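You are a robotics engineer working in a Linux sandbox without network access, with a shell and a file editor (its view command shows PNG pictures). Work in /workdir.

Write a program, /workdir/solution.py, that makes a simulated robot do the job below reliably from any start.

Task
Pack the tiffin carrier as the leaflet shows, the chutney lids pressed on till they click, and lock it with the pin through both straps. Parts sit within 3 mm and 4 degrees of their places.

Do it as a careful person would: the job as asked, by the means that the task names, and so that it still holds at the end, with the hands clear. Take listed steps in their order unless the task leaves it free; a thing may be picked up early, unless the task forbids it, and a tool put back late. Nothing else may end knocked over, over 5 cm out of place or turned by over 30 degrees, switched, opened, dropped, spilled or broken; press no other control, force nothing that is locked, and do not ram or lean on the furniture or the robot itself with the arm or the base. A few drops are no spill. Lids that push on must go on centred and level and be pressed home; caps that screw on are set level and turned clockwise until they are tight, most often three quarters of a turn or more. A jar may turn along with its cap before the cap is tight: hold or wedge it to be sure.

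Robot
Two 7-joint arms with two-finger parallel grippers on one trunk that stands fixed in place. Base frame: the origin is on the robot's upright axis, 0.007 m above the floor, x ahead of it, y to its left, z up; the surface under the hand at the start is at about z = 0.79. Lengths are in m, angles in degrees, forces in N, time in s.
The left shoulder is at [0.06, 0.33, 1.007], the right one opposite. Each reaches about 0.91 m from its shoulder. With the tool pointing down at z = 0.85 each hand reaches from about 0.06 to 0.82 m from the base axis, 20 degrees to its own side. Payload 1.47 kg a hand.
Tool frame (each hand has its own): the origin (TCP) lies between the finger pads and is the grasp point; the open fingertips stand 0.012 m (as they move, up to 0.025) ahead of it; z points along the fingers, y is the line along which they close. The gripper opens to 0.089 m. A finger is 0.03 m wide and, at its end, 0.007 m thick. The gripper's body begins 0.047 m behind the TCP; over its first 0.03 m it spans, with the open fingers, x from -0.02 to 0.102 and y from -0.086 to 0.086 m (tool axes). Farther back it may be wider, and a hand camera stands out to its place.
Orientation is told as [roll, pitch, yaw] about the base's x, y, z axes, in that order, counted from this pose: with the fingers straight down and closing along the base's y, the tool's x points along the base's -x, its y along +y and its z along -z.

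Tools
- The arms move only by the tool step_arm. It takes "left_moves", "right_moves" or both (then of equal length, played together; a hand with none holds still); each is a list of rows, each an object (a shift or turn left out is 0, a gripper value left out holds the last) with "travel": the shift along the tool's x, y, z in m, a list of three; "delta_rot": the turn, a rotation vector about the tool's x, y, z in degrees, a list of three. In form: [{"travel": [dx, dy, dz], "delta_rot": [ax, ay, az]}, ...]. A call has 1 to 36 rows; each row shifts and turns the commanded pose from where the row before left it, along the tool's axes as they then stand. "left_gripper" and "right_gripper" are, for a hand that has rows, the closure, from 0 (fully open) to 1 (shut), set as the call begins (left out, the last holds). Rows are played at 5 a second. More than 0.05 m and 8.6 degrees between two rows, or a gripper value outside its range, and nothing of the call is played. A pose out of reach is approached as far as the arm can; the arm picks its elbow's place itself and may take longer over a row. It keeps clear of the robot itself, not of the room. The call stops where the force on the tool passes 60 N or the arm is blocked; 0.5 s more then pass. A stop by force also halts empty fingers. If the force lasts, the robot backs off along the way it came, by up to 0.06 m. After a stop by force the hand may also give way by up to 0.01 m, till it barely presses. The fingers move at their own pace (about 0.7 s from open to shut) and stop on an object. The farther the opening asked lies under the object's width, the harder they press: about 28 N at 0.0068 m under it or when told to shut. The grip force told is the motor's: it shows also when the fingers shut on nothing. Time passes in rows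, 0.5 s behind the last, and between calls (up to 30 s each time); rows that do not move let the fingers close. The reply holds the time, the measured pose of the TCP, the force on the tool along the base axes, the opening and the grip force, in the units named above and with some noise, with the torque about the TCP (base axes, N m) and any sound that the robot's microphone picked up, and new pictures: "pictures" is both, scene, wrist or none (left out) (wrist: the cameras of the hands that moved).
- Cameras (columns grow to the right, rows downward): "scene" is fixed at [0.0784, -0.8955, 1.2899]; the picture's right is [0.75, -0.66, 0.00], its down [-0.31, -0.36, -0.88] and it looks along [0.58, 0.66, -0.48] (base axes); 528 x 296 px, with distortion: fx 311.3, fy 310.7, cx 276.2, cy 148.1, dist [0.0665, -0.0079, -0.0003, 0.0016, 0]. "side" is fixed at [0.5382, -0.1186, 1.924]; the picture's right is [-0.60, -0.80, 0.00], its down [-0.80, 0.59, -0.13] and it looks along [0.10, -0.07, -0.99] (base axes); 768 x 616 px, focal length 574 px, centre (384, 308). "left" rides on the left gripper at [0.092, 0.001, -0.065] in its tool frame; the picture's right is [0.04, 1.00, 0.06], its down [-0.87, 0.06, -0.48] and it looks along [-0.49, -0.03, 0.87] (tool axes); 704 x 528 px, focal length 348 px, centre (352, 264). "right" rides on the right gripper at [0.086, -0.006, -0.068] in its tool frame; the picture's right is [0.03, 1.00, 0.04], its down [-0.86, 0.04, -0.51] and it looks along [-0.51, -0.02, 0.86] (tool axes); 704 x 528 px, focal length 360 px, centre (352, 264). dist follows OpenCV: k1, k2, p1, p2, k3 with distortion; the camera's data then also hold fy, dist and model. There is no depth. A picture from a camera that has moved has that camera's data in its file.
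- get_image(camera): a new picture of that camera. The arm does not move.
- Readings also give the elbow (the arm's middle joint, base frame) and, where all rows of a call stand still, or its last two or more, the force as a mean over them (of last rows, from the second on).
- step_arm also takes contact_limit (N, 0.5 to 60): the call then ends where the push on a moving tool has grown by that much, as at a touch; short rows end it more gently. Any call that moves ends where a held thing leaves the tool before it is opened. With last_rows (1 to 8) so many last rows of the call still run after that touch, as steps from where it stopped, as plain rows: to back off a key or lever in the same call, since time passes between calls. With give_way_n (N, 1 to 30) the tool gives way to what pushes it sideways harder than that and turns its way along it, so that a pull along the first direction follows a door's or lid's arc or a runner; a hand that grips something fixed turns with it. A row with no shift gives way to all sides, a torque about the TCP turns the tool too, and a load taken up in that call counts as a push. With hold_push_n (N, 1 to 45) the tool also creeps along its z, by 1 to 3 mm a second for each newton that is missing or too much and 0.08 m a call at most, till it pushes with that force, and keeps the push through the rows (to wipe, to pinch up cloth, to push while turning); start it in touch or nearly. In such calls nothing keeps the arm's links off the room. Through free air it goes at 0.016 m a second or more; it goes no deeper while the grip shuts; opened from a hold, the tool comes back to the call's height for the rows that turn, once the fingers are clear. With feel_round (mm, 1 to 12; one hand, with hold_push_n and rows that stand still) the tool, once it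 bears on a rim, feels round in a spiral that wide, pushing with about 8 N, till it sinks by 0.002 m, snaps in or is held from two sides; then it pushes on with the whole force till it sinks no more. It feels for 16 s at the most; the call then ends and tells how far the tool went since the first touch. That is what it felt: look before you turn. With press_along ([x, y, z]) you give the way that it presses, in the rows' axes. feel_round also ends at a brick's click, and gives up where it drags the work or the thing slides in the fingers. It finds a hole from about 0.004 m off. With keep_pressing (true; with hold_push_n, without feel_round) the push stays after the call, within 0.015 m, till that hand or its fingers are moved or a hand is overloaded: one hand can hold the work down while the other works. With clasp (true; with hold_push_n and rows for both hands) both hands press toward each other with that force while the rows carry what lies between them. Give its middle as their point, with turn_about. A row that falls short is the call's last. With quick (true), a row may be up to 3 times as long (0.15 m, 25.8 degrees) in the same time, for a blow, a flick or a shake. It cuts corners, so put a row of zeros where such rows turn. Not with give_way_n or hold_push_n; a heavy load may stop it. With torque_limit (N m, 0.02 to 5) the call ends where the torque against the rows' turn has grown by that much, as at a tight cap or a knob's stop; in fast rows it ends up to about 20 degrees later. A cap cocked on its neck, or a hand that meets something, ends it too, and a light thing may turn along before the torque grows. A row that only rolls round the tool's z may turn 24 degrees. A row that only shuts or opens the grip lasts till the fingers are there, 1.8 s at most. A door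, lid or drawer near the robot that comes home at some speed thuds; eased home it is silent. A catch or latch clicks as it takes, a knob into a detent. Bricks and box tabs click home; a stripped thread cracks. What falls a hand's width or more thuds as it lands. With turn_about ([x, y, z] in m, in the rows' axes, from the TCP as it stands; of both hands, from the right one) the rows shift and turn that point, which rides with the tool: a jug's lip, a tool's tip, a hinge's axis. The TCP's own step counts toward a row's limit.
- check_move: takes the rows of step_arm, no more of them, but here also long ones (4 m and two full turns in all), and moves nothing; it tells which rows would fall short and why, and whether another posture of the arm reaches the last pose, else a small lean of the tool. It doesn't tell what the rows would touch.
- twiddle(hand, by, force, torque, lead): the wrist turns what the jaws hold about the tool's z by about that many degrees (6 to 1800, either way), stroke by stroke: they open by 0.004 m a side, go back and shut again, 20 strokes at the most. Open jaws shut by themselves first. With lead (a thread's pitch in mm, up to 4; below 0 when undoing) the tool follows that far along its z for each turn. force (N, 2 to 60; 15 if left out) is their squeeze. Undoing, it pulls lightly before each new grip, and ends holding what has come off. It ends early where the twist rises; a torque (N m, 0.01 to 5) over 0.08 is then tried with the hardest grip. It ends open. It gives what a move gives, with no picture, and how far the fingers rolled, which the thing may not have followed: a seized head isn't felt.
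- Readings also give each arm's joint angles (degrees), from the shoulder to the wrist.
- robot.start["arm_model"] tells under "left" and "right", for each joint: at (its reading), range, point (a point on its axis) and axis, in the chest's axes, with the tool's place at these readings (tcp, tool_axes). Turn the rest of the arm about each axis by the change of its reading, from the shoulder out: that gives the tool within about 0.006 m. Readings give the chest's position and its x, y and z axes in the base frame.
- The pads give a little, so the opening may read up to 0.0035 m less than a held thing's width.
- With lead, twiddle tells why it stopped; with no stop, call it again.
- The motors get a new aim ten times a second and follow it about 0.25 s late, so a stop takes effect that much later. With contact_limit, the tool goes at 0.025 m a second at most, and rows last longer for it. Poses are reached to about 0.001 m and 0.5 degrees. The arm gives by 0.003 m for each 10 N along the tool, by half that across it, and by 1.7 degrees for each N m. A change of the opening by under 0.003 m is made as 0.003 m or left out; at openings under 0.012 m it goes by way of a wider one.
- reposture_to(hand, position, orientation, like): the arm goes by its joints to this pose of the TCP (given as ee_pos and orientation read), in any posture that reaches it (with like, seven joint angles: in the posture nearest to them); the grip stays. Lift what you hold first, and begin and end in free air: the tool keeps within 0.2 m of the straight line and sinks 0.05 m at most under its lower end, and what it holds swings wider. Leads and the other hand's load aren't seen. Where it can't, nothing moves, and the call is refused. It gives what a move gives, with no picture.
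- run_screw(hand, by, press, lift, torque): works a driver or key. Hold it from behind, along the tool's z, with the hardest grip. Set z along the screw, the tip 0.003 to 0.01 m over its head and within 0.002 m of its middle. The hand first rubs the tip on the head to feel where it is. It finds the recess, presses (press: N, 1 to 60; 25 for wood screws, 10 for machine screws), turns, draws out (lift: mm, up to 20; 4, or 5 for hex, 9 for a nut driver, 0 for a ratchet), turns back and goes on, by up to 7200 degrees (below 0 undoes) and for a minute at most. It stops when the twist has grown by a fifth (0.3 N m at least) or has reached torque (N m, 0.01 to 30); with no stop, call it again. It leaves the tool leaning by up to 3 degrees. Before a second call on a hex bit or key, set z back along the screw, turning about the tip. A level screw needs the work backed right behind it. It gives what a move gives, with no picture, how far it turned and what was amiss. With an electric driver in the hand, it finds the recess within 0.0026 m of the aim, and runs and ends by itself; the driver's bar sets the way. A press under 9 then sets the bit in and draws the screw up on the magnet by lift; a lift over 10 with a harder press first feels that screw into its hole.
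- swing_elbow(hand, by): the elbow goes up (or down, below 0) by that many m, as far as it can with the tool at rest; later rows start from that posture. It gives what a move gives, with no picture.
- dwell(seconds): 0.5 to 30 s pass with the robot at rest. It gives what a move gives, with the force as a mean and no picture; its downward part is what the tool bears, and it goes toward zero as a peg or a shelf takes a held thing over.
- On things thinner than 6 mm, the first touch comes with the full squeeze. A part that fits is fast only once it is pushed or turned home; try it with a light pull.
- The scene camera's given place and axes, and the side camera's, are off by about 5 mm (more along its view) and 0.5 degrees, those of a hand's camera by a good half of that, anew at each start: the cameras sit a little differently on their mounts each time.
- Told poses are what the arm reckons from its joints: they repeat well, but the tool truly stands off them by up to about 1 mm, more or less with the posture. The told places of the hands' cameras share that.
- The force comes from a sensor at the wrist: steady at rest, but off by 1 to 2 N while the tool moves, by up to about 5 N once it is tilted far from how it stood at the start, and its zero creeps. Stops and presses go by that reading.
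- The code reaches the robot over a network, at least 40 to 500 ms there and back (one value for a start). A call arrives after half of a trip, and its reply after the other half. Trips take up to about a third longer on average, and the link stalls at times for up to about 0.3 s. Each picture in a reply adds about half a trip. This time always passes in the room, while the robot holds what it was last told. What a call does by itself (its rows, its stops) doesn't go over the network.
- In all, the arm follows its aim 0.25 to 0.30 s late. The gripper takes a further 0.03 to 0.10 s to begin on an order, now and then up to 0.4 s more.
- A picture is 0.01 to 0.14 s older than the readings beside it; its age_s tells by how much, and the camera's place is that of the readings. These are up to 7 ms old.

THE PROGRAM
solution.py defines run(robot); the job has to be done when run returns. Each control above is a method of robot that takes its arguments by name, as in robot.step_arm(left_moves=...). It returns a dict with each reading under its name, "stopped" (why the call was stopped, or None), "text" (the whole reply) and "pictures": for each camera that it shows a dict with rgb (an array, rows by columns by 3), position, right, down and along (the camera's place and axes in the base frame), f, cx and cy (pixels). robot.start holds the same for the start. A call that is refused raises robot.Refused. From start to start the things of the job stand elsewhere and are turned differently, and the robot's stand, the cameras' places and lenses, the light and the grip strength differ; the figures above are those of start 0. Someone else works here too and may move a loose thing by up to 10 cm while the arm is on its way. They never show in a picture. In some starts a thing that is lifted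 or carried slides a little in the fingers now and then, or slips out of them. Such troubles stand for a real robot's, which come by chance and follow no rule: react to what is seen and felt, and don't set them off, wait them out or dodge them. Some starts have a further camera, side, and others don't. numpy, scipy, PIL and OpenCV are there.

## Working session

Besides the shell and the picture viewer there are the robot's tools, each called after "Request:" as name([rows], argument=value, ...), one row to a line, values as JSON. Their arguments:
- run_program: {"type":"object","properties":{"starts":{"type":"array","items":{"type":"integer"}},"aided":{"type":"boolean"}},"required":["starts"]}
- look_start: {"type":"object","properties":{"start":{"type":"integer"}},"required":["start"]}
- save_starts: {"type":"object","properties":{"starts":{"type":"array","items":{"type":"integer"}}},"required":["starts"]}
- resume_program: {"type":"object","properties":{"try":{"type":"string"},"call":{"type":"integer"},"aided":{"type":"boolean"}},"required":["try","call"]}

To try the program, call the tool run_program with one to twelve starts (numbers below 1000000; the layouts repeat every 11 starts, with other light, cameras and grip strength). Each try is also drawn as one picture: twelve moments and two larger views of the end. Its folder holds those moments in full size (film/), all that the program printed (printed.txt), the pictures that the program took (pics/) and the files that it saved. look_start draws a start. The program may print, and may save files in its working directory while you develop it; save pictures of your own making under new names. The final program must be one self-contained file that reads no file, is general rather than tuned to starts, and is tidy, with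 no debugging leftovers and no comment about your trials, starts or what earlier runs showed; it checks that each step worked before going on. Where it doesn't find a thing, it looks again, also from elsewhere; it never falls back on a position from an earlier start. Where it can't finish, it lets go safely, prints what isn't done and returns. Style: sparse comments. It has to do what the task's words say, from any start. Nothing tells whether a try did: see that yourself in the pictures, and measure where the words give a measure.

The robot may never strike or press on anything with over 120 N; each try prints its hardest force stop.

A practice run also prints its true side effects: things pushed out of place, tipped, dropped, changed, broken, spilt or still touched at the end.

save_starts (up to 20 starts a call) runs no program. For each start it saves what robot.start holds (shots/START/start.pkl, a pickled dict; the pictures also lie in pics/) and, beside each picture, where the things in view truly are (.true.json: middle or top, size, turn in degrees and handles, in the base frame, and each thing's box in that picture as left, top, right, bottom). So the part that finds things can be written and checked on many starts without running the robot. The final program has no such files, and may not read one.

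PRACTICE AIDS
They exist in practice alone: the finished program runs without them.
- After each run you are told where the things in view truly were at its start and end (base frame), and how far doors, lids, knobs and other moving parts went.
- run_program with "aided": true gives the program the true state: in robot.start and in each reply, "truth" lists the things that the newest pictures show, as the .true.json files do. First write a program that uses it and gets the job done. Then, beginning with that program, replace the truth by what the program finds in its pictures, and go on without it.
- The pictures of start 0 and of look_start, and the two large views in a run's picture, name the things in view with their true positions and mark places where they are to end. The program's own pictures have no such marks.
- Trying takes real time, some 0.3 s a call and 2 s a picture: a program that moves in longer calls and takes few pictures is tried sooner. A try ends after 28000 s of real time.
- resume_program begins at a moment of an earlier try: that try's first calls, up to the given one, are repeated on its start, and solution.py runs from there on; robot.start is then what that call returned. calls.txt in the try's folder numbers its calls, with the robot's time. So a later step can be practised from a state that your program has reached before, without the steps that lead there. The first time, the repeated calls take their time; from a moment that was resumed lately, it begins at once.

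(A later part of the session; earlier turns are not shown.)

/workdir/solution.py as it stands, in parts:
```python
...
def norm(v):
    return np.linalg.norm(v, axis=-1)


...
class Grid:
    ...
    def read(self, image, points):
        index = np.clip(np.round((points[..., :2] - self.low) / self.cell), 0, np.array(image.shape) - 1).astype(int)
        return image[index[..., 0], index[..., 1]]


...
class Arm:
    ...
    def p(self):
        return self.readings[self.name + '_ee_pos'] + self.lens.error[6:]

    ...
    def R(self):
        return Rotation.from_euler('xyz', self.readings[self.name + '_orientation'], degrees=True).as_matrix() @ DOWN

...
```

Request:
run_program(starts=[201,202,203,204,205,206,207,208,209,210,211])

```text
start 201: the program ran to its end; ended at 965 s after 395 calls; force stops 0; side effects: none; picture: runs/035_start201/film.png
truly, at the start (base frame, m): tiffin frame middle [0.71, -0.216, 0.847], turned -95.0 degrees; tiffin tin middle [0.563, -0.045, 0.807], turned 160.0 degrees; tiffin tin middle [0.75, -0.053, 0.807], turned 155.0 degrees; idli middle [0.686, 0.21, 0.797], turned 124.0 degrees; idli middle [0.625, 0.262, 0.797], turned -81.0 degrees; idli middle [0.622, 0.19, 0.797], turned 80.0 degrees; mint chutney pot middle [0.595, -0.439, 0.795], turned 145.0 degrees; tomato chutney pot middle [0.551, -0.563, 0.795], turned -160.0 degrees; tiffin lid middle [0.516, -0.23, 0.808], turned -67.0 degrees; locking pin middle [0.708, -0.471, 0.787], turned -145.0 degrees; chutney pot lid middle [0.484, -0.359, 0.787], turned -161.0 degrees; chutney pot lid middle [0.463, -0.476, 0.787], turned 139.0 degrees; steel idli dish middle [0.649, 0.211, 0.792], turned 172.0 degrees
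truly, at the end (base frame, m): tiffin frame middle [0.591, 0.0, 0.847], turned -90.0 degrees; tiffin tin middle [0.591, 0.0, 0.861], turned 161.0 degrees; tiffin tin middle [0.591, 0.0, 0.813], turned 165.0 degrees; idli middle [0.575, 0.029, 0.802], turned -141.0 degrees; idli middle [0.624, 0.0, 0.802], turned 163.0 degrees; idli middle [0.575, -0.028, 0.802], turned -80.0 degrees; mint chutney pot middle [0.559, 0.0, 0.853], turned 146.0 degrees; tomato chutney pot middle [0.622, 0.001, 0.853], turned -160.0 degrees; tiffin lid middle [0.592, 0.0, 0.911], turned -90.0 degrees; locking pin middle [0.59, -0.01, 0.896], turned -90.0 degrees; chutney pot lid middle [0.622, 0.001, 0.865], turned 158.0 degrees; chutney pot lid middle [0.559, 0.0, 0.865], turned 138.0 degrees
Snag: the pot is not where it was
The carrier is packed and locked.

start 202: the program ran to its end; ended at 1068 s after 468 calls; force stops 0; side effects: none; picture: runs/035_start202/film.png
truly, at the start (base frame, m): tiffin frame middle [0.753, -0.176, 0.769], turned -128.0 degrees; tiffin tin middle [0.592, -0.011, 0.733], turned 169.0 degrees; tiffin tin middle [0.575, -0.238, 0.733], turned -175.0 degrees; idli middle [0.773, 0.207, 0.723], turned 17.0 degrees; idli middle [0.684, 0.241, 0.723], turned 97.0 degrees; idli middle [0.705, 0.183, 0.723], turned -104.0 degrees; mint chutney pot middle [0.61, -0.404, 0.722], turned 178.0 degrees; tomato chutney pot middle [0.627, -0.473, 0.722], turned 167.0 degrees; tiffin lid middle [0.76, 0.014, 0.734], turned -72.0 degrees; locking pin middle [0.725, -0.43, 0.714], turned -58.0 degrees; chutney pot lid middle [0.477, -0.396, 0.714], turned 169.0 degrees; chutney pot lid middle [0.527, -0.483, 0.714], turned 166.0 degrees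; cream cleaner middle [0.485, -0.674, 0.813], turned 62.0 degrees
truly, at the end (base frame, m): tiffin frame middle [0.593, 0.0, 0.769], turned -89.0 degrees; tiffin tin middle [0.592, 0.0, 0.782], turned 140.0 degrees; tiffin tin middle [0.593, -0.001, 0.738], turned -114.0 degrees; idli middle [0.579, -0.026, 0.728], turned -92.0 degrees; idli middle [0.577, 0.027, 0.728], turned 84.0 degrees; idli middle [0.622, 0.0, 0.728], turned -22.0 degrees; mint chutney pot middle [0.564, -0.001, 0.775], turned 53.0 degrees; tomato chutney pot middle [0.621, 0.0, 0.775], turned -132.0 degrees; tiffin lid middle [0.594, 0.0, 0.828], turned -89.0 degrees; locking pin middle [0.594, -0.009, 0.813], turned -89.0 degrees; chutney pot lid middle [0.621, 0.0, 0.786], turned -134.0 degrees; chutney pot lid middle [0.564, -0.001, 0.786], turned -166.0 degrees
Snag: the pot slipped in the fingers
Snag: the cap slipped in the fingers
The carrier is packed and locked.

start 203: the program ran to its end; ended at 833 s after 375 calls; force stops 0; side effects: none; picture: runs/035_start203/film.png
truly, at the start (base frame, m): tiffin frame middle [0.741, -0.159, 0.762], turned -117.0 degrees; tiffin tin middle [0.612, 0.008, 0.729], turned 159.0 degrees; tiffin tin middle [0.604, -0.183, 0.729], turned -160.0 degrees; idli middle [0.756, 0.255, 0.72], turned 164.0 degrees; idli middle [0.69, 0.275, 0.72], turned 163.0 degrees; idli middle [0.683, 0.215, 0.72], turned 13.0 degrees; mint chutney pot middle [0.663, -0.266, 0.718], turned -179.0 degrees; tomato chutney pot middle [0.637, -0.416, 0.718], turned 178.0 degrees; tiffin lid middle [0.82, 0.052, 0.729], turned -102.0 degrees; locking pin middle [0.789, -0.339, 0.711], turned -124.0 degrees; chutney pot lid middle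 [0.609, -0.311, 0.711], turned 144.0 degrees; chutney pot lid middle [0.552, -0.423, 0.711], turned 157.0 degrees; steel idli dish middle [0.711, 0.241, 0.716], turned -179.0 degrees; washing-up liquid middle [0.964, 0.115, 0.815], turned -148.0 degrees
truly, at the end (base frame, m): tiffin frame middle [0.612, 0.0, 0.762], turned -89.0 degrees; tiffin tin middle [0.611, 0.0, 0.774], turned 140.0 degrees; tiffin tin middle [0.611, 0.0, 0.733], turned -20.0 degrees; idli middle [0.599, -0.024, 0.724], turned 31.0 degrees; idli middle [0.598, 0.024, 0.724], turned 169.0 degrees; idli middle [0.639, 0.0, 0.724], turned 139.0 degrees; mint chutney pot middle [0.584, 0.002, 0.767], turned 141.0 degrees; tomato chutney pot middle [0.639, 0.001, 0.767], turned 169.0 degrees; tiffin lid middle [0.611, 0.0, 0.816], turned -89.0 degrees; locking pin middle [0.612, -0.008, 0.803], turned -89.0 degrees; chutney pot lid middle [0.639, 0.001, 0.777], turned 144.0 degrees; chutney pot lid middle [0.584, 0.002, 0.777], turned 159.0 degrees
The carrier is packed and locked.

start 204: the program ran to its end; ended at 1087 s after 442 calls; force stops 0; side effects: none; picture: runs/035_start204/film.png
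truly, at the start (base frame, m): tiffin frame middle [0.755, -0.191, 0.753], turned -112.0 degrees; tiffin tin middle [0.596, 0.001, 0.72], turned 178.0 degrees; tiffin tin middle [0.57, -0.218, 0.72], turned -179.0 degrees; idli middle [0.693, 0.196, 0.711], turned 54.0 degrees; idli middle [0.643, 0.234, 0.711], turned 10.0 degrees; idli middle [0.612, 0.185, 0.711], turned 51.0 degrees; mint chutney pot middle [0.592, -0.477, 0.71], turned 156.0 degrees; tomato chutney pot middle [0.609, -0.349, 0.71], turned -174.0 degrees; tiffin lid middle [0.758, 0.026, 0.721], turned -88.0 degrees; locking pin middle [0.746, -0.346, 0.703], turned -117.0 degrees; chutney pot lid middle [0.504, -0.377, 0.703], turned 165.0 degrees; chutney pot lid middle [0.5, -0.483, 0.703], turned 150.0 degrees; steel idli dish middle [0.652, 0.2, 0.707], turned 160.0 degrees
truly, at the end (base frame, m): tiffin frame middle [0.591, 0.0, 0.753], turned -89.0 degrees; tiffin tin middle [0.591, 0.001, 0.765], turned 130.0 degrees; tiffin tin middle [0.592, 0.001, 0.725], turned -171.0 degrees; idli middle [0.577, 0.026, 0.716], turned 174.0 degrees; idli middle [0.578, -0.023, 0.716], turned -38.0 degrees; idli middle [0.618, 0.001, 0.716], turned -158.0 degrees; mint chutney pot middle [0.564, 0.002, 0.758], turned 156.0 degrees; tomato chutney pot middle [0.618, 0.001, 0.758], turned -173.0 degrees; tiffin lid middle [0.591, 0.001, 0.806], turned -89.0 degrees; locking pin middle [0.591, -0.008, 0.793], turned -90.0 degrees; chutney pot lid middle [0.618, 0.001, 0.768], turned 136.0 degrees; chutney pot lid middle [0.564, 0.002, 0.768], turned 150.0 degrees
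Snag: the cap slipped in the fingers
The carrier is packed and locked.

start 205: the program ran to its end; ended at 888 s after 432 calls; force stops 0; side effects: none; picture: runs/035_start205/film.png
truly, at the start (base frame, m): tiffin frame middle [0.767, -0.069, 0.815], turned -79.0 degrees; tiffin tin middle [0.74, 0.129, 0.78], turned -171.0 degrees; tiffin tin middle [0.604, -0.125, 0.78], turned -162.0 degrees; idli middle [0.683, 0.372, 0.771], turned 49.0 degrees; idli middle [0.64, 0.415, 0.771], turned -89.0 degrees; idli middle [0.62, 0.35, 0.771], turned 87.0 degrees; mint chutney pot middle [0.648, -0.303, 0.769], turned 175.0 degrees; tomato chutney pot middle [0.636, -0.237, 0.769], turned -175.0 degrees; tiffin lid middle [0.559, 0.03, 0.781], turned -95.0 degrees; locking pin middle [0.728, -0.267, 0.762], turned -62.0 degrees; chutney pot lid middle [0.536, -0.251, 0.762], turned -169.0 degrees; chutney pot lid middle [0.646, -0.368, 0.762], turned 149.0 degrees; steel idli dish middle [0.645, 0.368, 0.767], turned 163.0 degrees
truly, at the end (base frame, m): tiffin frame middle [0.569, 0.02, 0.815], turned -89.0 degrees; tiffin tin middle [0.569, 0.02, 0.828], turned -151.0 degrees; tiffin tin middle [0.569, 0.02, 0.785], turned -172.0 degrees; idli middle [0.556, 0.044, 0.776], turned -175.0 degrees; idli middle [0.556, -0.005, 0.776], turned 57.0 degrees; idli middle [0.598, 0.021, 0.776], turned -138.0 degrees; mint chutney pot middle [0.541, 0.019, 0.821], turned 111.0 degrees; tomato chutney pot middle [0.597, 0.02, 0.821], turned -124.0 degrees; tiffin lid middle [0.57, 0.02, 0.872], turned -89.0 degrees; locking pin middle [0.569, 0.011, 0.858], turned -89.0 degrees; chutney pot lid middle [0.597, 0.02, 0.831], turned 165.0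 degrees; chutney pot lid middle [0.541, 0.019, 0.831], turned 149.0 degrees
Snag: the cap is not where it was
The carrier is packed and locked.

start 206: the program ran to its end; ended at 1110 s after 463 calls; force stops 0; side effects: none; picture: runs/035_start206/film.png
truly, at the start (base frame, m): tiffin frame middle [0.778, -0.013, 0.864], turned -102.0 degrees; tiffin tin middle [0.574, 0.04, 0.823], turned 174.0 degrees; tiffin tin middle [0.593, -0.124, 0.823], turned -160.0 degrees; idli middle [0.617, 0.377, 0.812], turned 39.0 degrees; idli middle [0.556, 0.449, 0.812], turned -40.0 degrees; idli middle [0.541, 0.373, 0.812], turned 152.0 degrees; mint chutney pot middle [0.649, -0.372, 0.811], turned -175.0 degrees; tomato chutney pot middle [0.659, -0.26, 0.811], turned -178.0 degrees; tiffin lid middle [0.736, 0.177, 0.824], turned -56.0 degrees; locking pin middle [0.775, -0.273, 0.802], turned -126.0 degrees; chutney pot lid middle [0.542, -0.258, 0.803], turned 164.0 degrees; chutney pot lid middle [0.554, -0.4, 0.803], turned -163.0 degrees
truly, at the end (base frame, m): tiffin frame middle [0.55, 0.04, 0.864], turned -90.0 degrees; tiffin tin middle [0.55, 0.042, 0.878], turned 157.0 degrees; tiffin tin middle [0.55, 0.041, 0.829], turned -169.0 degrees; idli middle [0.534, 0.07, 0.818], turned -156.0 degrees; idli middle [0.584, 0.04, 0.818], turned -141.0 degrees; idli middle [0.533, 0.012, 0.818], turned -14.0 degrees; mint chutney pot middle [0.518, 0.041, 0.87], turned -176.0 degrees; tomato chutney pot middle [0.582, 0.042, 0.87], turned 151.0 degrees; tiffin lid middle [0.551, 0.04, 0.929], turned -90.0 degrees; locking pin middle [0.55, 0.03, 0.914], turned -90.0 degrees; chutney pot lid middle [0.582, 0.042, 0.883],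 turned 165.0 degrees; chutney pot lid middle [0.518, 0.041, 0.883], turned -164.0 degrees
Snag: the idli is not where it was
Snag: the idli slipped in the fingers
The carrier is packed and locked.

start 207: the program ran to its end; ended at 838 s after 402 calls; force stops 0; side effects: none; picture: runs/035_start207/film.png
truly, at the start (base frame, m): tiffin frame middle [0.751, -0.21, 0.774], turned -88.0 degrees; tiffin tin middle [0.573, -0.045, 0.738], turned 165.0 degrees; tiffin tin middle [0.555, -0.228, 0.738], turned 153.0 degrees; idli middle [0.795, 0.188, 0.728], turned -155.0 degrees; idli middle [0.735, 0.226, 0.728], turned 47.0 degrees; idli middle [0.737, 0.135, 0.728], turned -96.0 degrees; mint chutney pot middle [0.576, -0.515, 0.727], turned 178.0 degrees; tomato chutney pot middle [0.493, -0.339, 0.727], turned 149.0 degrees; tiffin lid middle [0.774, -0.037, 0.739], turned -84.0 degrees; locking pin middle [0.713, -0.412, 0.719], turned -101.0 degrees; chutney pot lid middle [0.593, -0.394, 0.72], turned -149.0 degrees; chutney pot lid middle [0.495, -0.47, 0.72], turned 129.0 degrees; steel tumbler middle [0.588, 0.165, 0.761], turned -79.0 degrees; steel idli dish middle [0.75, 0.176, 0.724], turned 170.0 degrees; washing-up liquid middle [0.413, -0.685, 0.821], turned -56.0 degrees
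truly, at the end (base frame, m): tiffin frame middle [0.591, -0.048, 0.774], turned -90.0 degrees; tiffin tin middle [0.59, -0.048, 0.787], turned 164.0 degrees; tiffin tin middle [0.59, -0.048, 0.743], turned -157.0 degrees; idli middle [0.576, -0.075, 0.733], turned 90.0 degrees; idli middle [0.575, -0.021, 0.733], turned 72.0 degrees; idli middle [0.62, -0.049, 0.733], turned 14.0 degrees; mint chutney pot middle [0.561, -0.049, 0.78], turned 166.0 degrees; tomato chutney pot middle [0.62, -0.05, 0.78], turned 158.0 degrees; tiffin lid middle [0.59, -0.049, 0.833], turned -91.0 degrees; locking pin middle [0.591, -0.057, 0.818], turned -90.0 degrees; chutney pot lid middle [0.62, -0.05, 0.791], turned -150.0 degrees; chutney pot lid middle [0.561, -0.049, 0.791], turned 128.0 degrees
Snag: the tin is not where it was
The carrier is packed and locked.

start 208: the program ran to its end; ended at 1021 s after 427 calls; force stops 0; side effects: none; picture: runs/035_start208/film.png
truly, at the start (base frame, m): tiffin frame middle [0.734, -0.198, 0.753], turned -102.0 degrees; tiffin tin middle [0.578, -0.077, 0.716], turned 156.0 degrees; tiffin tin middle [0.571, -0.25, 0.716], turned -173.0 degrees; idli middle [0.716, 0.253, 0.706], turned -74.0 degrees; idli middle [0.656, 0.265, 0.706], turned -41.0 degrees; idli middle [0.64, 0.199, 0.706], turned -3.0 degrees; mint chutney pot middle [0.641, -0.371, 0.704], turned 148.0 degrees; tomato chutney pot middle [0.616, -0.472, 0.704], turned 158.0 degrees; tiffin lid middle [0.746, -0.004, 0.717], turned -60.0 degrees; locking pin middle [0.727, -0.406, 0.697], turned -73.0 degrees; chutney pot lid middle [0.514, -0.345, 0.697], turned 151.0 degrees; chutney pot lid middle [0.494, -0.445, 0.697], turned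 150.0 degrees; steel idli dish middle [0.677, 0.226, 0.702], turned 179.0 degrees
truly, at the end (base frame, m): tiffin frame middle [0.59, 0.0, 0.753], turned -90.0 degrees; tiffin tin middle [0.59, 0.001, 0.767], turned 130.0 degrees; tiffin tin middle [0.589, 0.0, 0.721], turned -43.0 degrees; idli middle [0.574, -0.027, 0.711], turned 131.0 degrees; idli middle [0.574, 0.028, 0.711], turned -51.0 degrees; idli middle [0.622, 0.001, 0.711], turned 135.0 degrees; mint chutney pot middle [0.56, 0.001, 0.759], turned 147.0 degrees; tomato chutney pot middle [0.62, 0.0, 0.759], turned 104.0 degrees; tiffin lid middle [0.59, 0.0, 0.814], turned -90.0 degrees; locking pin middle [0.592, -0.009, 0.799], turned -90.0 degrees; chutney pot lid middle [0.62, 0.0, 0.771], turned 102.0 degrees; chutney pot lid middle [0.56, 0.001, 0.771], turned 149.0 degrees
The carrier is packed and locked.

start 209: the program ran to its end; ended at 1025 s after 451 calls; force stops 0; side effects: none; picture: runs/035_start209/film.png
truly, at the start (base frame, m): tiffin frame middle [0.745, -0.217, 0.861], turned -119.0 degrees; tiffin tin middle [0.858, -0.017, 0.819], turned 169.0 degrees; tiffin tin middle [0.539, -0.267, 0.819], turned 173.0 degrees; idli middle [0.719, 0.178, 0.807], turned -27.0 degrees; idli middle [0.656, 0.229, 0.807], turned 150.0 degrees; idli middle [0.652, 0.135, 0.807], turned -97.0 degrees; mint chutney pot middle [0.585, -0.477, 0.805], turned 160.0 degrees; tomato chutney pot middle [0.541, -0.573, 0.805], turned -157.0 degrees; tiffin lid middle [0.568, -0.071, 0.82], turned -87.0 degrees; locking pin middle [0.699, -0.501, 0.797], turned -118.0 degrees; chutney pot lid middle [0.469, -0.426, 0.797], turned 149.0 degrees; chutney pot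 lid middle [0.433, -0.568, 0.797], turned 149.0 degrees; steel idli dish middle [0.69, 0.183, 0.802], turned 175.0 degrees
truly, at the end (base frame, m): tiffin frame middle [0.599, -0.01, 0.861], turned -89.0 degrees; tiffin tin middle [0.599, -0.01, 0.825], turned 166.0 degrees; tiffin tin middle [0.598, -0.01, 0.877], turned -166.0 degrees; idli middle [0.581, 0.021, 0.813], turned 104.0 degrees; idli middle [0.635, -0.009, 0.813], turned 25.0 degrees; idli middle [0.58, -0.042, 0.813], turned -91.0 degrees; mint chutney pot middle [0.564, -0.009, 0.868], turned 161.0 degrees; tomato chutney pot middle [0.632, -0.009, 0.868], turned -116.0 degrees; tiffin lid middle [0.599, -0.01, 0.931], turned -89.0 degrees; locking pin middle [0.598, -0.02, 0.914], turned -89.0 degrees; chutney pot lid middle [0.632, -0.009, 0.881], turned 150.0 degrees; chutney pot lid middle [0.564, -0.009, 0.881], turned 150.0 degrees
Snag: the idli is not where it was
Snag: the pot is not where it was
The carrier is packed and locked.

start 210: the program ran to its end; ended at 862 s after 400 calls; force stops 0; side effects: none; picture: runs/035_start210/film.png
truly, at the start (base frame, m): tiffin frame middle [0.718, -0.253, 0.763], turned -99.0 degrees; tiffin tin middle [0.583, -0.081, 0.73], turned -175.0 degrees; tiffin tin middle [0.576, -0.277, 0.73], turned -156.0 degrees; idli middle [0.753, 0.147, 0.721], turned 19.0 degrees; idli middle [0.676, 0.145, 0.721], turned -106.0 degrees; idli middle [0.704, 0.089, 0.721], turned 9.0 degrees; mint chutney pot middle [0.56, -0.548, 0.72], turned 138.0 degrees; tomato chutney pot middle [0.583, -0.438, 0.72], turned 146.0 degrees; tiffin lid middle [0.762, -0.034, 0.731], turned -87.0 degrees; locking pin middle [0.673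, -0.476, 0.713], turned -105.0 degrees; chutney pot lid middle [0.526, -0.411, 0.713], turned 167.0 degrees; chutney pot lid middle [0.494, -0.481, 0.713], turned 163.0 degrees; steel idli dish middle [0.717, 0.129, 0.717], turned -178.0 degrees
truly, at the end (base frame, m): tiffin frame middle [0.611, 0.0, 0.763], turned -89.0 degrees; tiffin tin middle [0.61, 0.001, 0.775], turned -162.0 degrees; tiffin tin middle [0.611, 0.0, 0.735], turned -56.0 degrees; idli middle [0.598, -0.024, 0.726], turned -105.0 degrees; idli middle [0.597, 0.023, 0.726], turned -127.0 degrees; idli middle [0.639, 0.0, 0.726], turned 101.0 degrees; mint chutney pot middle [0.585, 0.001, 0.768], turned -161.0 degrees; tomato chutney pot middle [0.637, 0.001, 0.768], turned 166.0 degrees; tiffin lid middle [0.611, 0.001, 0.816], turned -89.0 degrees; locking pin middle [0.611, -0.009, 0.803], turned -89.0 degrees; chutney pot lid middle [0.637, 0.001, 0.778], turned 127.0 degrees; chutney pot lid middle [0.585, 0.001, 0.778], turned 165.0 degrees
Snag: the pin is not where it was
The carrier is packed and locked.

start 211: the program ran to its end; ended at 924 s after 421 calls; force stops 0; side effects: none; picture: runs/035_start211/film.png
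truly, at the start (base frame, m): tiffin frame middle [0.733, 0.103, 0.753], turned -94.0 degrees; tiffin tin middle [0.679, 0.257, 0.719], turned -177.0 degrees; tiffin tin middle [0.591, 0.018, 0.719], turned -178.0 degrees; idli middle [0.59, 0.466, 0.71], turned 164.0 degrees; idli middle [0.522, 0.495, 0.71], turned 107.0 degrees; idli middle [0.542, 0.437, 0.71], turned 75.0 degrees; mint chutney pot middle [0.721, -0.067, 0.709], turned -162.0 degrees; tomato chutney pot middle [0.704, -0.192, 0.709], turned -152.0 degrees; tiffin lid middle [0.55, 0.173, 0.72], turned -38.0 degrees; locking pin middle [0.811, -0.101, 0.702], turned -96.0 degrees; chutney pot lid middle [0.637, -0.116, 0.702], turned 174.0 degrees; chutney pot lid middle [0.634, -0.214, 0.702], turned -148.0 degrees; steel idli dish middle [0.564, 0.47, 0.706], turned 177.0 degrees; steel urad dal canister middle [0.682, -0.451, 0.765], turned -56.0 degrees; washing-up liquid middle [0.451, 0.629, 0.803], turned -46.0 degrees
truly, at the end (base frame, m): tiffin frame middle [0.602, -0.003, 0.752], turned -90.0 degrees; tiffin tin middle [0.601, -0.002, 0.724], turned 93.0 degrees; tiffin tin middle [0.602, -0.002, 0.764], turned -149.0 degrees; idli middle [0.588, 0.021, 0.715], turned -67.0 degrees; idli middle [0.588, -0.026, 0.715], turned -164.0 degrees; idli middle [0.63, -0.003, 0.715], turned -170.0 degrees; mint chutney pot middle [0.576, -0.002, 0.758], turned -1.0 degrees; tomato chutney pot middle [0.63, -0.003, 0.758], turned -171.0 degrees; tiffin lid middle [0.602, -0.003, 0.807], turned -90.0 degrees; locking pin middle [0.602, -0.012, 0.794], turned -90.0 degrees; chutney pot lid middle [0.63, -0.003, 0.768], turned 13.0 degrees; chutney pot lid middle [0.576, -0.002, 0.768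], turned -148.0 degrees
The carrier is packed and locked.
```

```bash
cd /workdir && md5sum solution.py dev/final_035.py && wc solution.py && python3 -c "import ast;ast.parse(open('solution.py').read());print('ok')" && grep -nE "open\(|pickle|truth|imwrite|\.save|np\.load|json" solution.py; ls runs | tail -15; cat > /tmp/m.py <<'E'
import numpy as np
D={
201:(1.20,(591,0,-90),[(591,0),(591,0)],[(575,29),(624,0),(575,-28)],[(559,0),(622,1)],(592,0,-90),(590,-10,-90)),
202:(1.10,(593,0,-89),[(592,0),(593,-1)],[(579,-26),(577,27),(622,0)],[(564,-1),(621,0)],(594,0,-89),(594,-9,-89)),
203:(1.01,(612,0,-89),[(611,0),(611,0)],[(599,-24),(598,24),(639,0)],[(584,2),(639,1)],(611,0,-89),(612,-8,-89)),
204:(1.00,(591,0,-89),[(591,1),(592,1)],[(577,26),(578,-23),(618,1)],[(564,2),(618,1)],(591,1,-89),(591,-8,-90)),
205:(1.06,(569,20,-89),[(569,20),(569,20)],[(556,44),(556,-5),(598,21)],[(541,19),(597,20)],(570,20,-89),(569,11,-89)),
206:(1.23,(550,40,-90),[(550,42),(550,41)],[(534,70),(584,40),(533,12)],[(518,41),(582,42)],(551,40,-90),(550,30,-90)),
207:(1.10,(591,-48,-90),[(590,-48),(590,-48)],[(576,-75),(575,-21),(620,-49)],[(561,-49),(620,-50)],(590,-49,-91),(591,-57,-90)),
208:(1.13,(590,0,-90),[(590,1),(589,0)],[(574,-27),(574,28),(622,1)],[(560,1),(620,0)],(590,0,-90),(592,-9,-90)),
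209:(1.30,(599,-10,-89),[(599,-10),(598,-10)],[(581,21),(635,-9),(580,-42)],[(564,-9),(632,-9)],(599,-10,-89),(598,-20,-89)),
210:(1.00,(611,0,-89),[(610,1),(611,0)],[(598,-24),(597,23),(639,0)],[(585,1),(637,1)],(611,1,-89),(611,-9,-89)),
211:(1.02,(602,-3,-90),[(601,-2),(602,-2)],[(588,21),(588,-26),(630,-3)],[(576,-2),(630,-3)],(602,-3,-90),(602,-12,-90)),
}
for k,(s,f,tins,idl,pots,lid,pin) in D.items():
    c=np.array(f[:2],float);a=np.radians(f[2]);R=np.array([[np.cos(a),-np.sin(a)],[np.sin(a),np.cos(a)]])
    P=lambda x,y:c+R@np.array([x,y])*s
    ip=[P(28*np.cos(t),28*np.sin(t)) for t in np.radians([90,210,330])]
    d=lambda p,q:np.linalg.norm(np.array(p[:2])-q)
    print(k,'tins',[round(d(t,c),1) for t in tins],'idli',[round(min(d(i,q) for q in ip),1) for i in idl],'pots',round(d(pots[0],P(0,-26.5)),1),round(d(pots[1],P(0,26.5)),1),'lid',round(d(lid,c),1),lid[2]-f[2],'pin',round(d(pin,P(8.2,0)),1),pin[2]-f[2])
E
python3 /tmp/m.py
```

```text
905517b9ca745bb7230f351d33dac54b  solution.py
905517b9ca745bb7230f351d33dac54b  dev/final_035.py
 1859 12147 93666 solution.py
ok
031_start103
032_start103
033_start103
034_start82
035_start201
035_start202
035_start203
035_start204
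035_start205
035_start206
035_start207
035_start208
035_start209
035_start210
035_start211
201 tins [np.float64(0.0), np.float64(0.0)] idli [np.float64(0.8), np.float64(0.6), np.float64(1.4)] pots 0.2 1.3 lid 1.0 0 pin 1.0 0
202 tins [np.float64(1.0), np.float64(1.0)] idli [np.float64(1.3), np.float64(0.6), np.float64(1.9)] pots 0.5 1.3 lid 1.0 0 pin 0.8 0
203 tins [np.float64(1.0), np.float64(1.0)] idli [np.float64(1.0), np.float64(0.6), np.float64(1.4)] pots 2.8 0.6 lid 1.0 0 pin 0.3 0
204 tins [np.float64(1.0), np.float64(1.4)] idli [np.float64(2.0), np.float64(1.6), np.float64(1.1)] pots 2.5 0.7 lid 1.0 0 pin 0.2 -1
205 tins [np.float64(0.0), np.float64(0.0)] idli [np.float64(2.7), np.float64(1.7), np.float64(0.8)] pots 0.5 0.5 lid 1.0 0 pin 0.3 0
206 tins [np.float64(2.0), np.float64(1.0)] idli [np.float64(1.2), np.float64(0.4), np.float64(1.8)] pots 1.2 2.1 lid 1.0 0 pin 0.1 0
207 tins [np.float64(1.0), np.float64(1.0)] idli [np.float64(0.5), np.float64(0.7), np.float64(2.1)] pots 1.3 2.0 lid 1.4 -1 pin 0.0 0
208 tins [np.float64(1.0), np.float64(1.0)] idli [np.float64(0.4), np.float64(0.6), np.float64(1.1)] pots 1.0 0.1 lid 0.0 0 pin 2.0 0
209 tins [np.float64(0.0), np.float64(1.0)] idli [np.float64(0.8), np.float64(0.5), np.float64(1.4)] pots 1.7 1.5 lid 0.0 0 pin 1.4 0
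210 tins [np.float64(1.4), np.float64(0.0)] idli [np.float64(0.8), np.float64(1.1), np.float64(0.5)] pots 1.5 0.7 lid 1.0 0 pin 0.8 0
211 tins [np.float64(1.4), np.float64(1.0)] idli [np.float64(0.8), np.float64(1.8), np.float64(0.6)] pots 1.4 1.0 lid 0.0 0 pin 0.6 0
```

```bash
cd /workdir && ls runs/035_start209 | head -20; for s in 201 202 203 204 205 206 207 208 209 210 211; do echo "== $s"; cat runs/035_start$s/printed.txt | tail -8; done
```

```text
calls.txt
film
film.png
pics
printed.txt
solution.py
== 201
Snag: the pot is not where it was
The carrier is packed and locked.
== 202
Snag: the pot slipped in the fingers
Snag: the cap slipped in the fingers
The carrier is packed and locked.
== 203
The carrier is packed and locked.
== 204
Snag: the cap slipped in the fingers
The carrier is packed and locked.
== 205
Snag: the cap is not where it was
The carrier is packed and locked.
== 206
Snag: the idli is not where it was
Snag: the idli slipped in the fingers
The carrier is packed and locked.
== 207
Snag: the tin is not where it was
The carrier is packed and locked.
== 208
The carrier is packed and locked.
== 209
Snag: the idli is not where it was
Snag: the pot is not where it was
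The carrier is packed and locked.
== 210
Snag: the pin is not where it was
The carrier is packed and locked.
== 211
The carrier is packed and locked.
```

View /workdir/runs/035_start209/film.png

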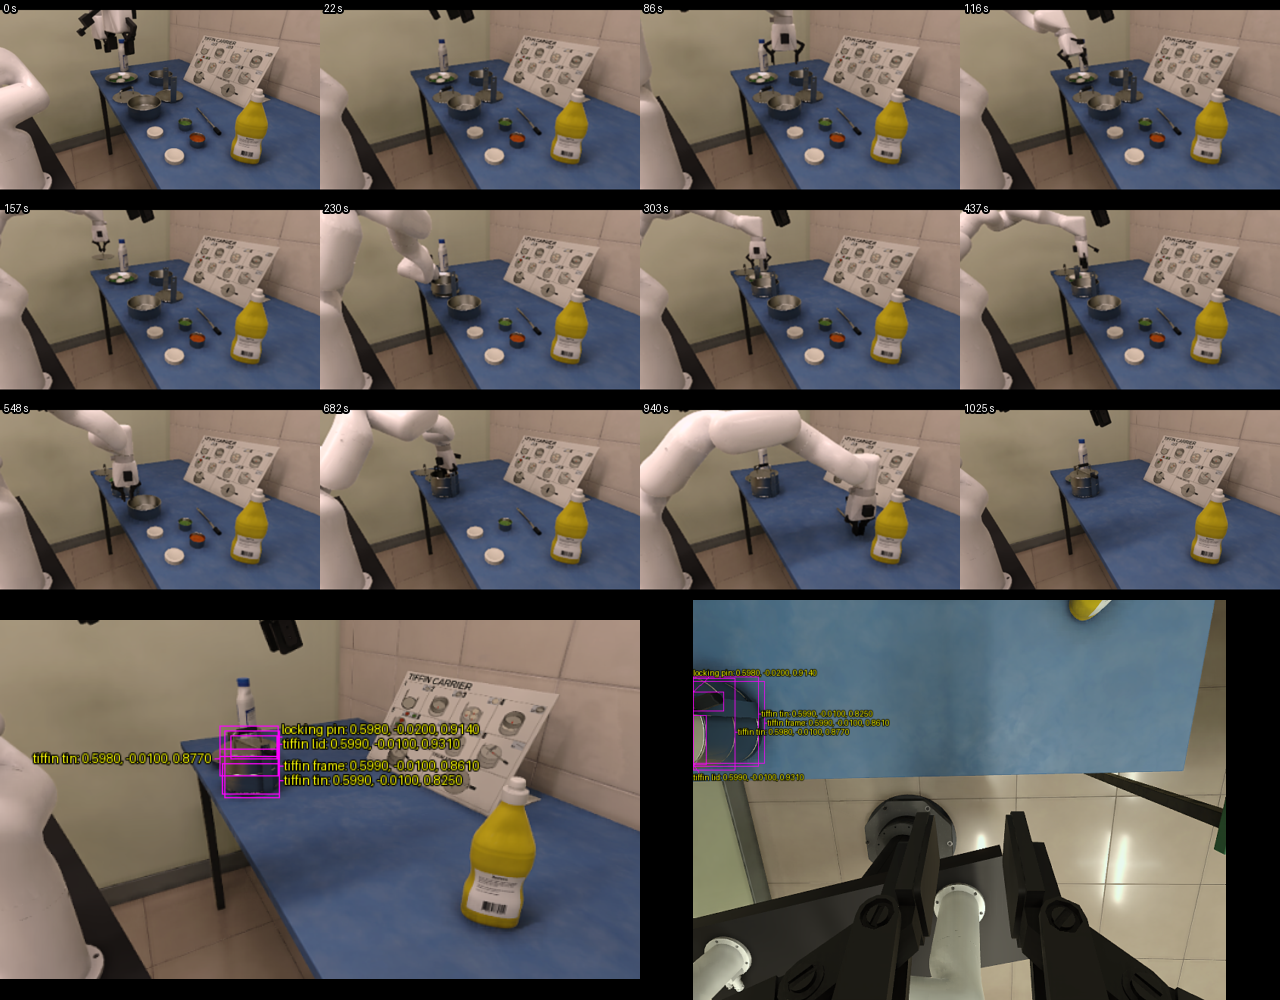

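```bash
cd /workdir && ls -la --time-style=full-iso runs | tail -30; for s in 203 204 205; do wc -l runs/035_start$s/calls.txt; tail -3 runs/035_start$s/calls.txt; done; ls dev src; wc -l src/*; ls shots | head -3; ls shots/0 shots/0/pics 2>/dev/null | head -20
```

```text
drwxr-xr-x   4 agent agent 4096 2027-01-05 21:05:44.104948262 +0000 029_start87
drwxr-xr-x   4 agent agent 4096 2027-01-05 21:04:26.210659885 +0000 029_start88
drwxr-xr-x   4 agent agent 4096 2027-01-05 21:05:20.208390727 +0000 029_start89
drwxr-xr-x   4 agent agent 4096 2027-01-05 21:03:55.110351741 +0000 029_start90
drwxr-xr-x   4 agent agent 4096 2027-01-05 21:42:55.025115412 +0000 030_start101
drwxr-xr-x   4 agent agent 4096 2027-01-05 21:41:04.785110762 +0000 030_start102
drwxr-xr-x   4 agent agent 4096 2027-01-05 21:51:13.745136447 +0000 030_start103
drwxr-xr-x   4 agent agent 4096 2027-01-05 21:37:04.245100617 +0000 030_start104
drwxr-xr-x   4 agent agent 4096 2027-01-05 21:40:36.417109566 +0000 030_start105
drwxr-xr-x   4 agent agent 4096 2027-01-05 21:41:46.397112517 +0000 030_start106
drwxr-xr-x   4 agent agent 4096 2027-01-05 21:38:50.281105089 +0000 030_start107
drwxr-xr-x   4 agent agent 4096 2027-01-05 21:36:00.665097935 +0000 030_start108
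drwxr-xr-x   4 agent agent 4096 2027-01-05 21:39:47.041107483 +0000 030_start109
drwxr-xr-x   4 agent agent 4096 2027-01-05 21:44:02.957118277 +0000 030_start110
drwxr-xr-x   4 agent agent 4096 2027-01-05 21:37:51.941102628 +0000 030_start111
drwxr-xr-x   4 agent agent 4096 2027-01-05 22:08:47.389180888 +0000 031_start103
drwxr-xr-x   4 agent agent 4096 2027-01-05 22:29:34.397233485 +0000 032_start103
drwxr-xr-x   4 agent agent 4096 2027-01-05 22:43:38.793269100 +0000 033_start103
drwxr-xr-x   4 agent agent 4096 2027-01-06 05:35:42.986311925 +0000 034_start82
drwxr-xr-x   4 agent agent 4096 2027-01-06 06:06:19.530389388 +0000 035_start201
drwxr-xr-x   4 agent agent 4096 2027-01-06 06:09:00.098396160 +0000 035_start202
drwxr-xr-x   4 agent agent 4096 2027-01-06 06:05:55.402388370 +0000 035_start203
drwxr-xr-x   4 agent agent 4096 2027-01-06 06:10:37.718400278 +0000 035_start204
drwxr-xr-x   4 agent agent 4096 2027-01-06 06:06:56.658390954 +0000 035_start205
drwxr-xr-x   4 agent agent 4096 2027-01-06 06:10:09.918399105 +0000 035_start206
drwxr-xr-x   4 agent agent 4096 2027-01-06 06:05:23.694387033 +0000 035_start207
drwxr-xr-x   4 agent agent 4096 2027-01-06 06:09:18.918396954 +0000 035_start208
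drwxr-xr-x   4 agent agent 4096 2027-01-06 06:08:01.842393703 +0000 035_start209
drwxr-xr-x   4 agent agent 4096 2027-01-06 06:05:24.622387072 +0000 035_start210
drwxr-xr-x   4 agent agent 4096 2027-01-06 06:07:19.154391903 +0000 035_start211
375 runs/035_start203/calls.txt
373 825.2 s step_arm
374 826.1 s step_arm
375 832.5 s step_arm
442 runs/035_start204/calls.txt
440 1080.3 s step_arm
441 1085.5 s step_arm
442 1087.0 s reposture_to
432 runs/035_start205/calls.txt
430 882.0 s step_arm
431 886.4 s step_arm
432 887.8 s reposture_to
dev:
base0.py
base1.py
build.sh
cal.pkl
check.py
common.py
dbg.py
dbg2.py
e1.py
e2.py
e3.py
e4.py
e5.py
e6.py
edit.py
f.py
final_030.py
final_035.py
g.sh
hook_pot.py
hook_recal.py
l.sh
m.py
mont.py
moved.py
old_g_job.py
old_h_job.py
p.sh
pp.sh
q.py
s.sh
scene0.pkl
scene1.pkl
scene10.pkl
scene2.pkl
scene3.pkl
scene4.pkl
scene5.pkl
scene6.pkl
scene7.pkl
scene8.pkl
scene9.pkl
t1.py
t2.py
t3.py
t4.py
t5.py
t_any.py
t_cal.py
t_dish.py
t_fr.py
t_hand.py
t_lens.py
t_load.py
t_pad.py
t_plan.py
t_prof.py
t_rings.py
t_scene.py
t_search.py
t_sight.py
t_strap.py
t_view.py
trk.py
truecal.pkl
util.py
vis0.py

src:
a_geom.py
b_view.py
c_things.py
d_arm.py
e_scene.py
f_plan.py
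g_hands.py
h_job.py
   96 src/a_geom.py
  187 src/b_view.py
  274 src/c_things.py
  173 src/d_arm.py
  157 src/e_scene.py
  217 src/f_plan.py
  317 src/g_hands.py
  438 src/h_job.py
 1859 total
0
1
10
shots/0:
pics
start.pkl

shots/0/pics:
000_left.json
000_left.png
000_left.true.json
000_right.json
000_right.png
000_right.true.json
000_scene.json
000_scene.png
000_scene.true.json
000_side.json
000_side.png
000_side.true.json
```

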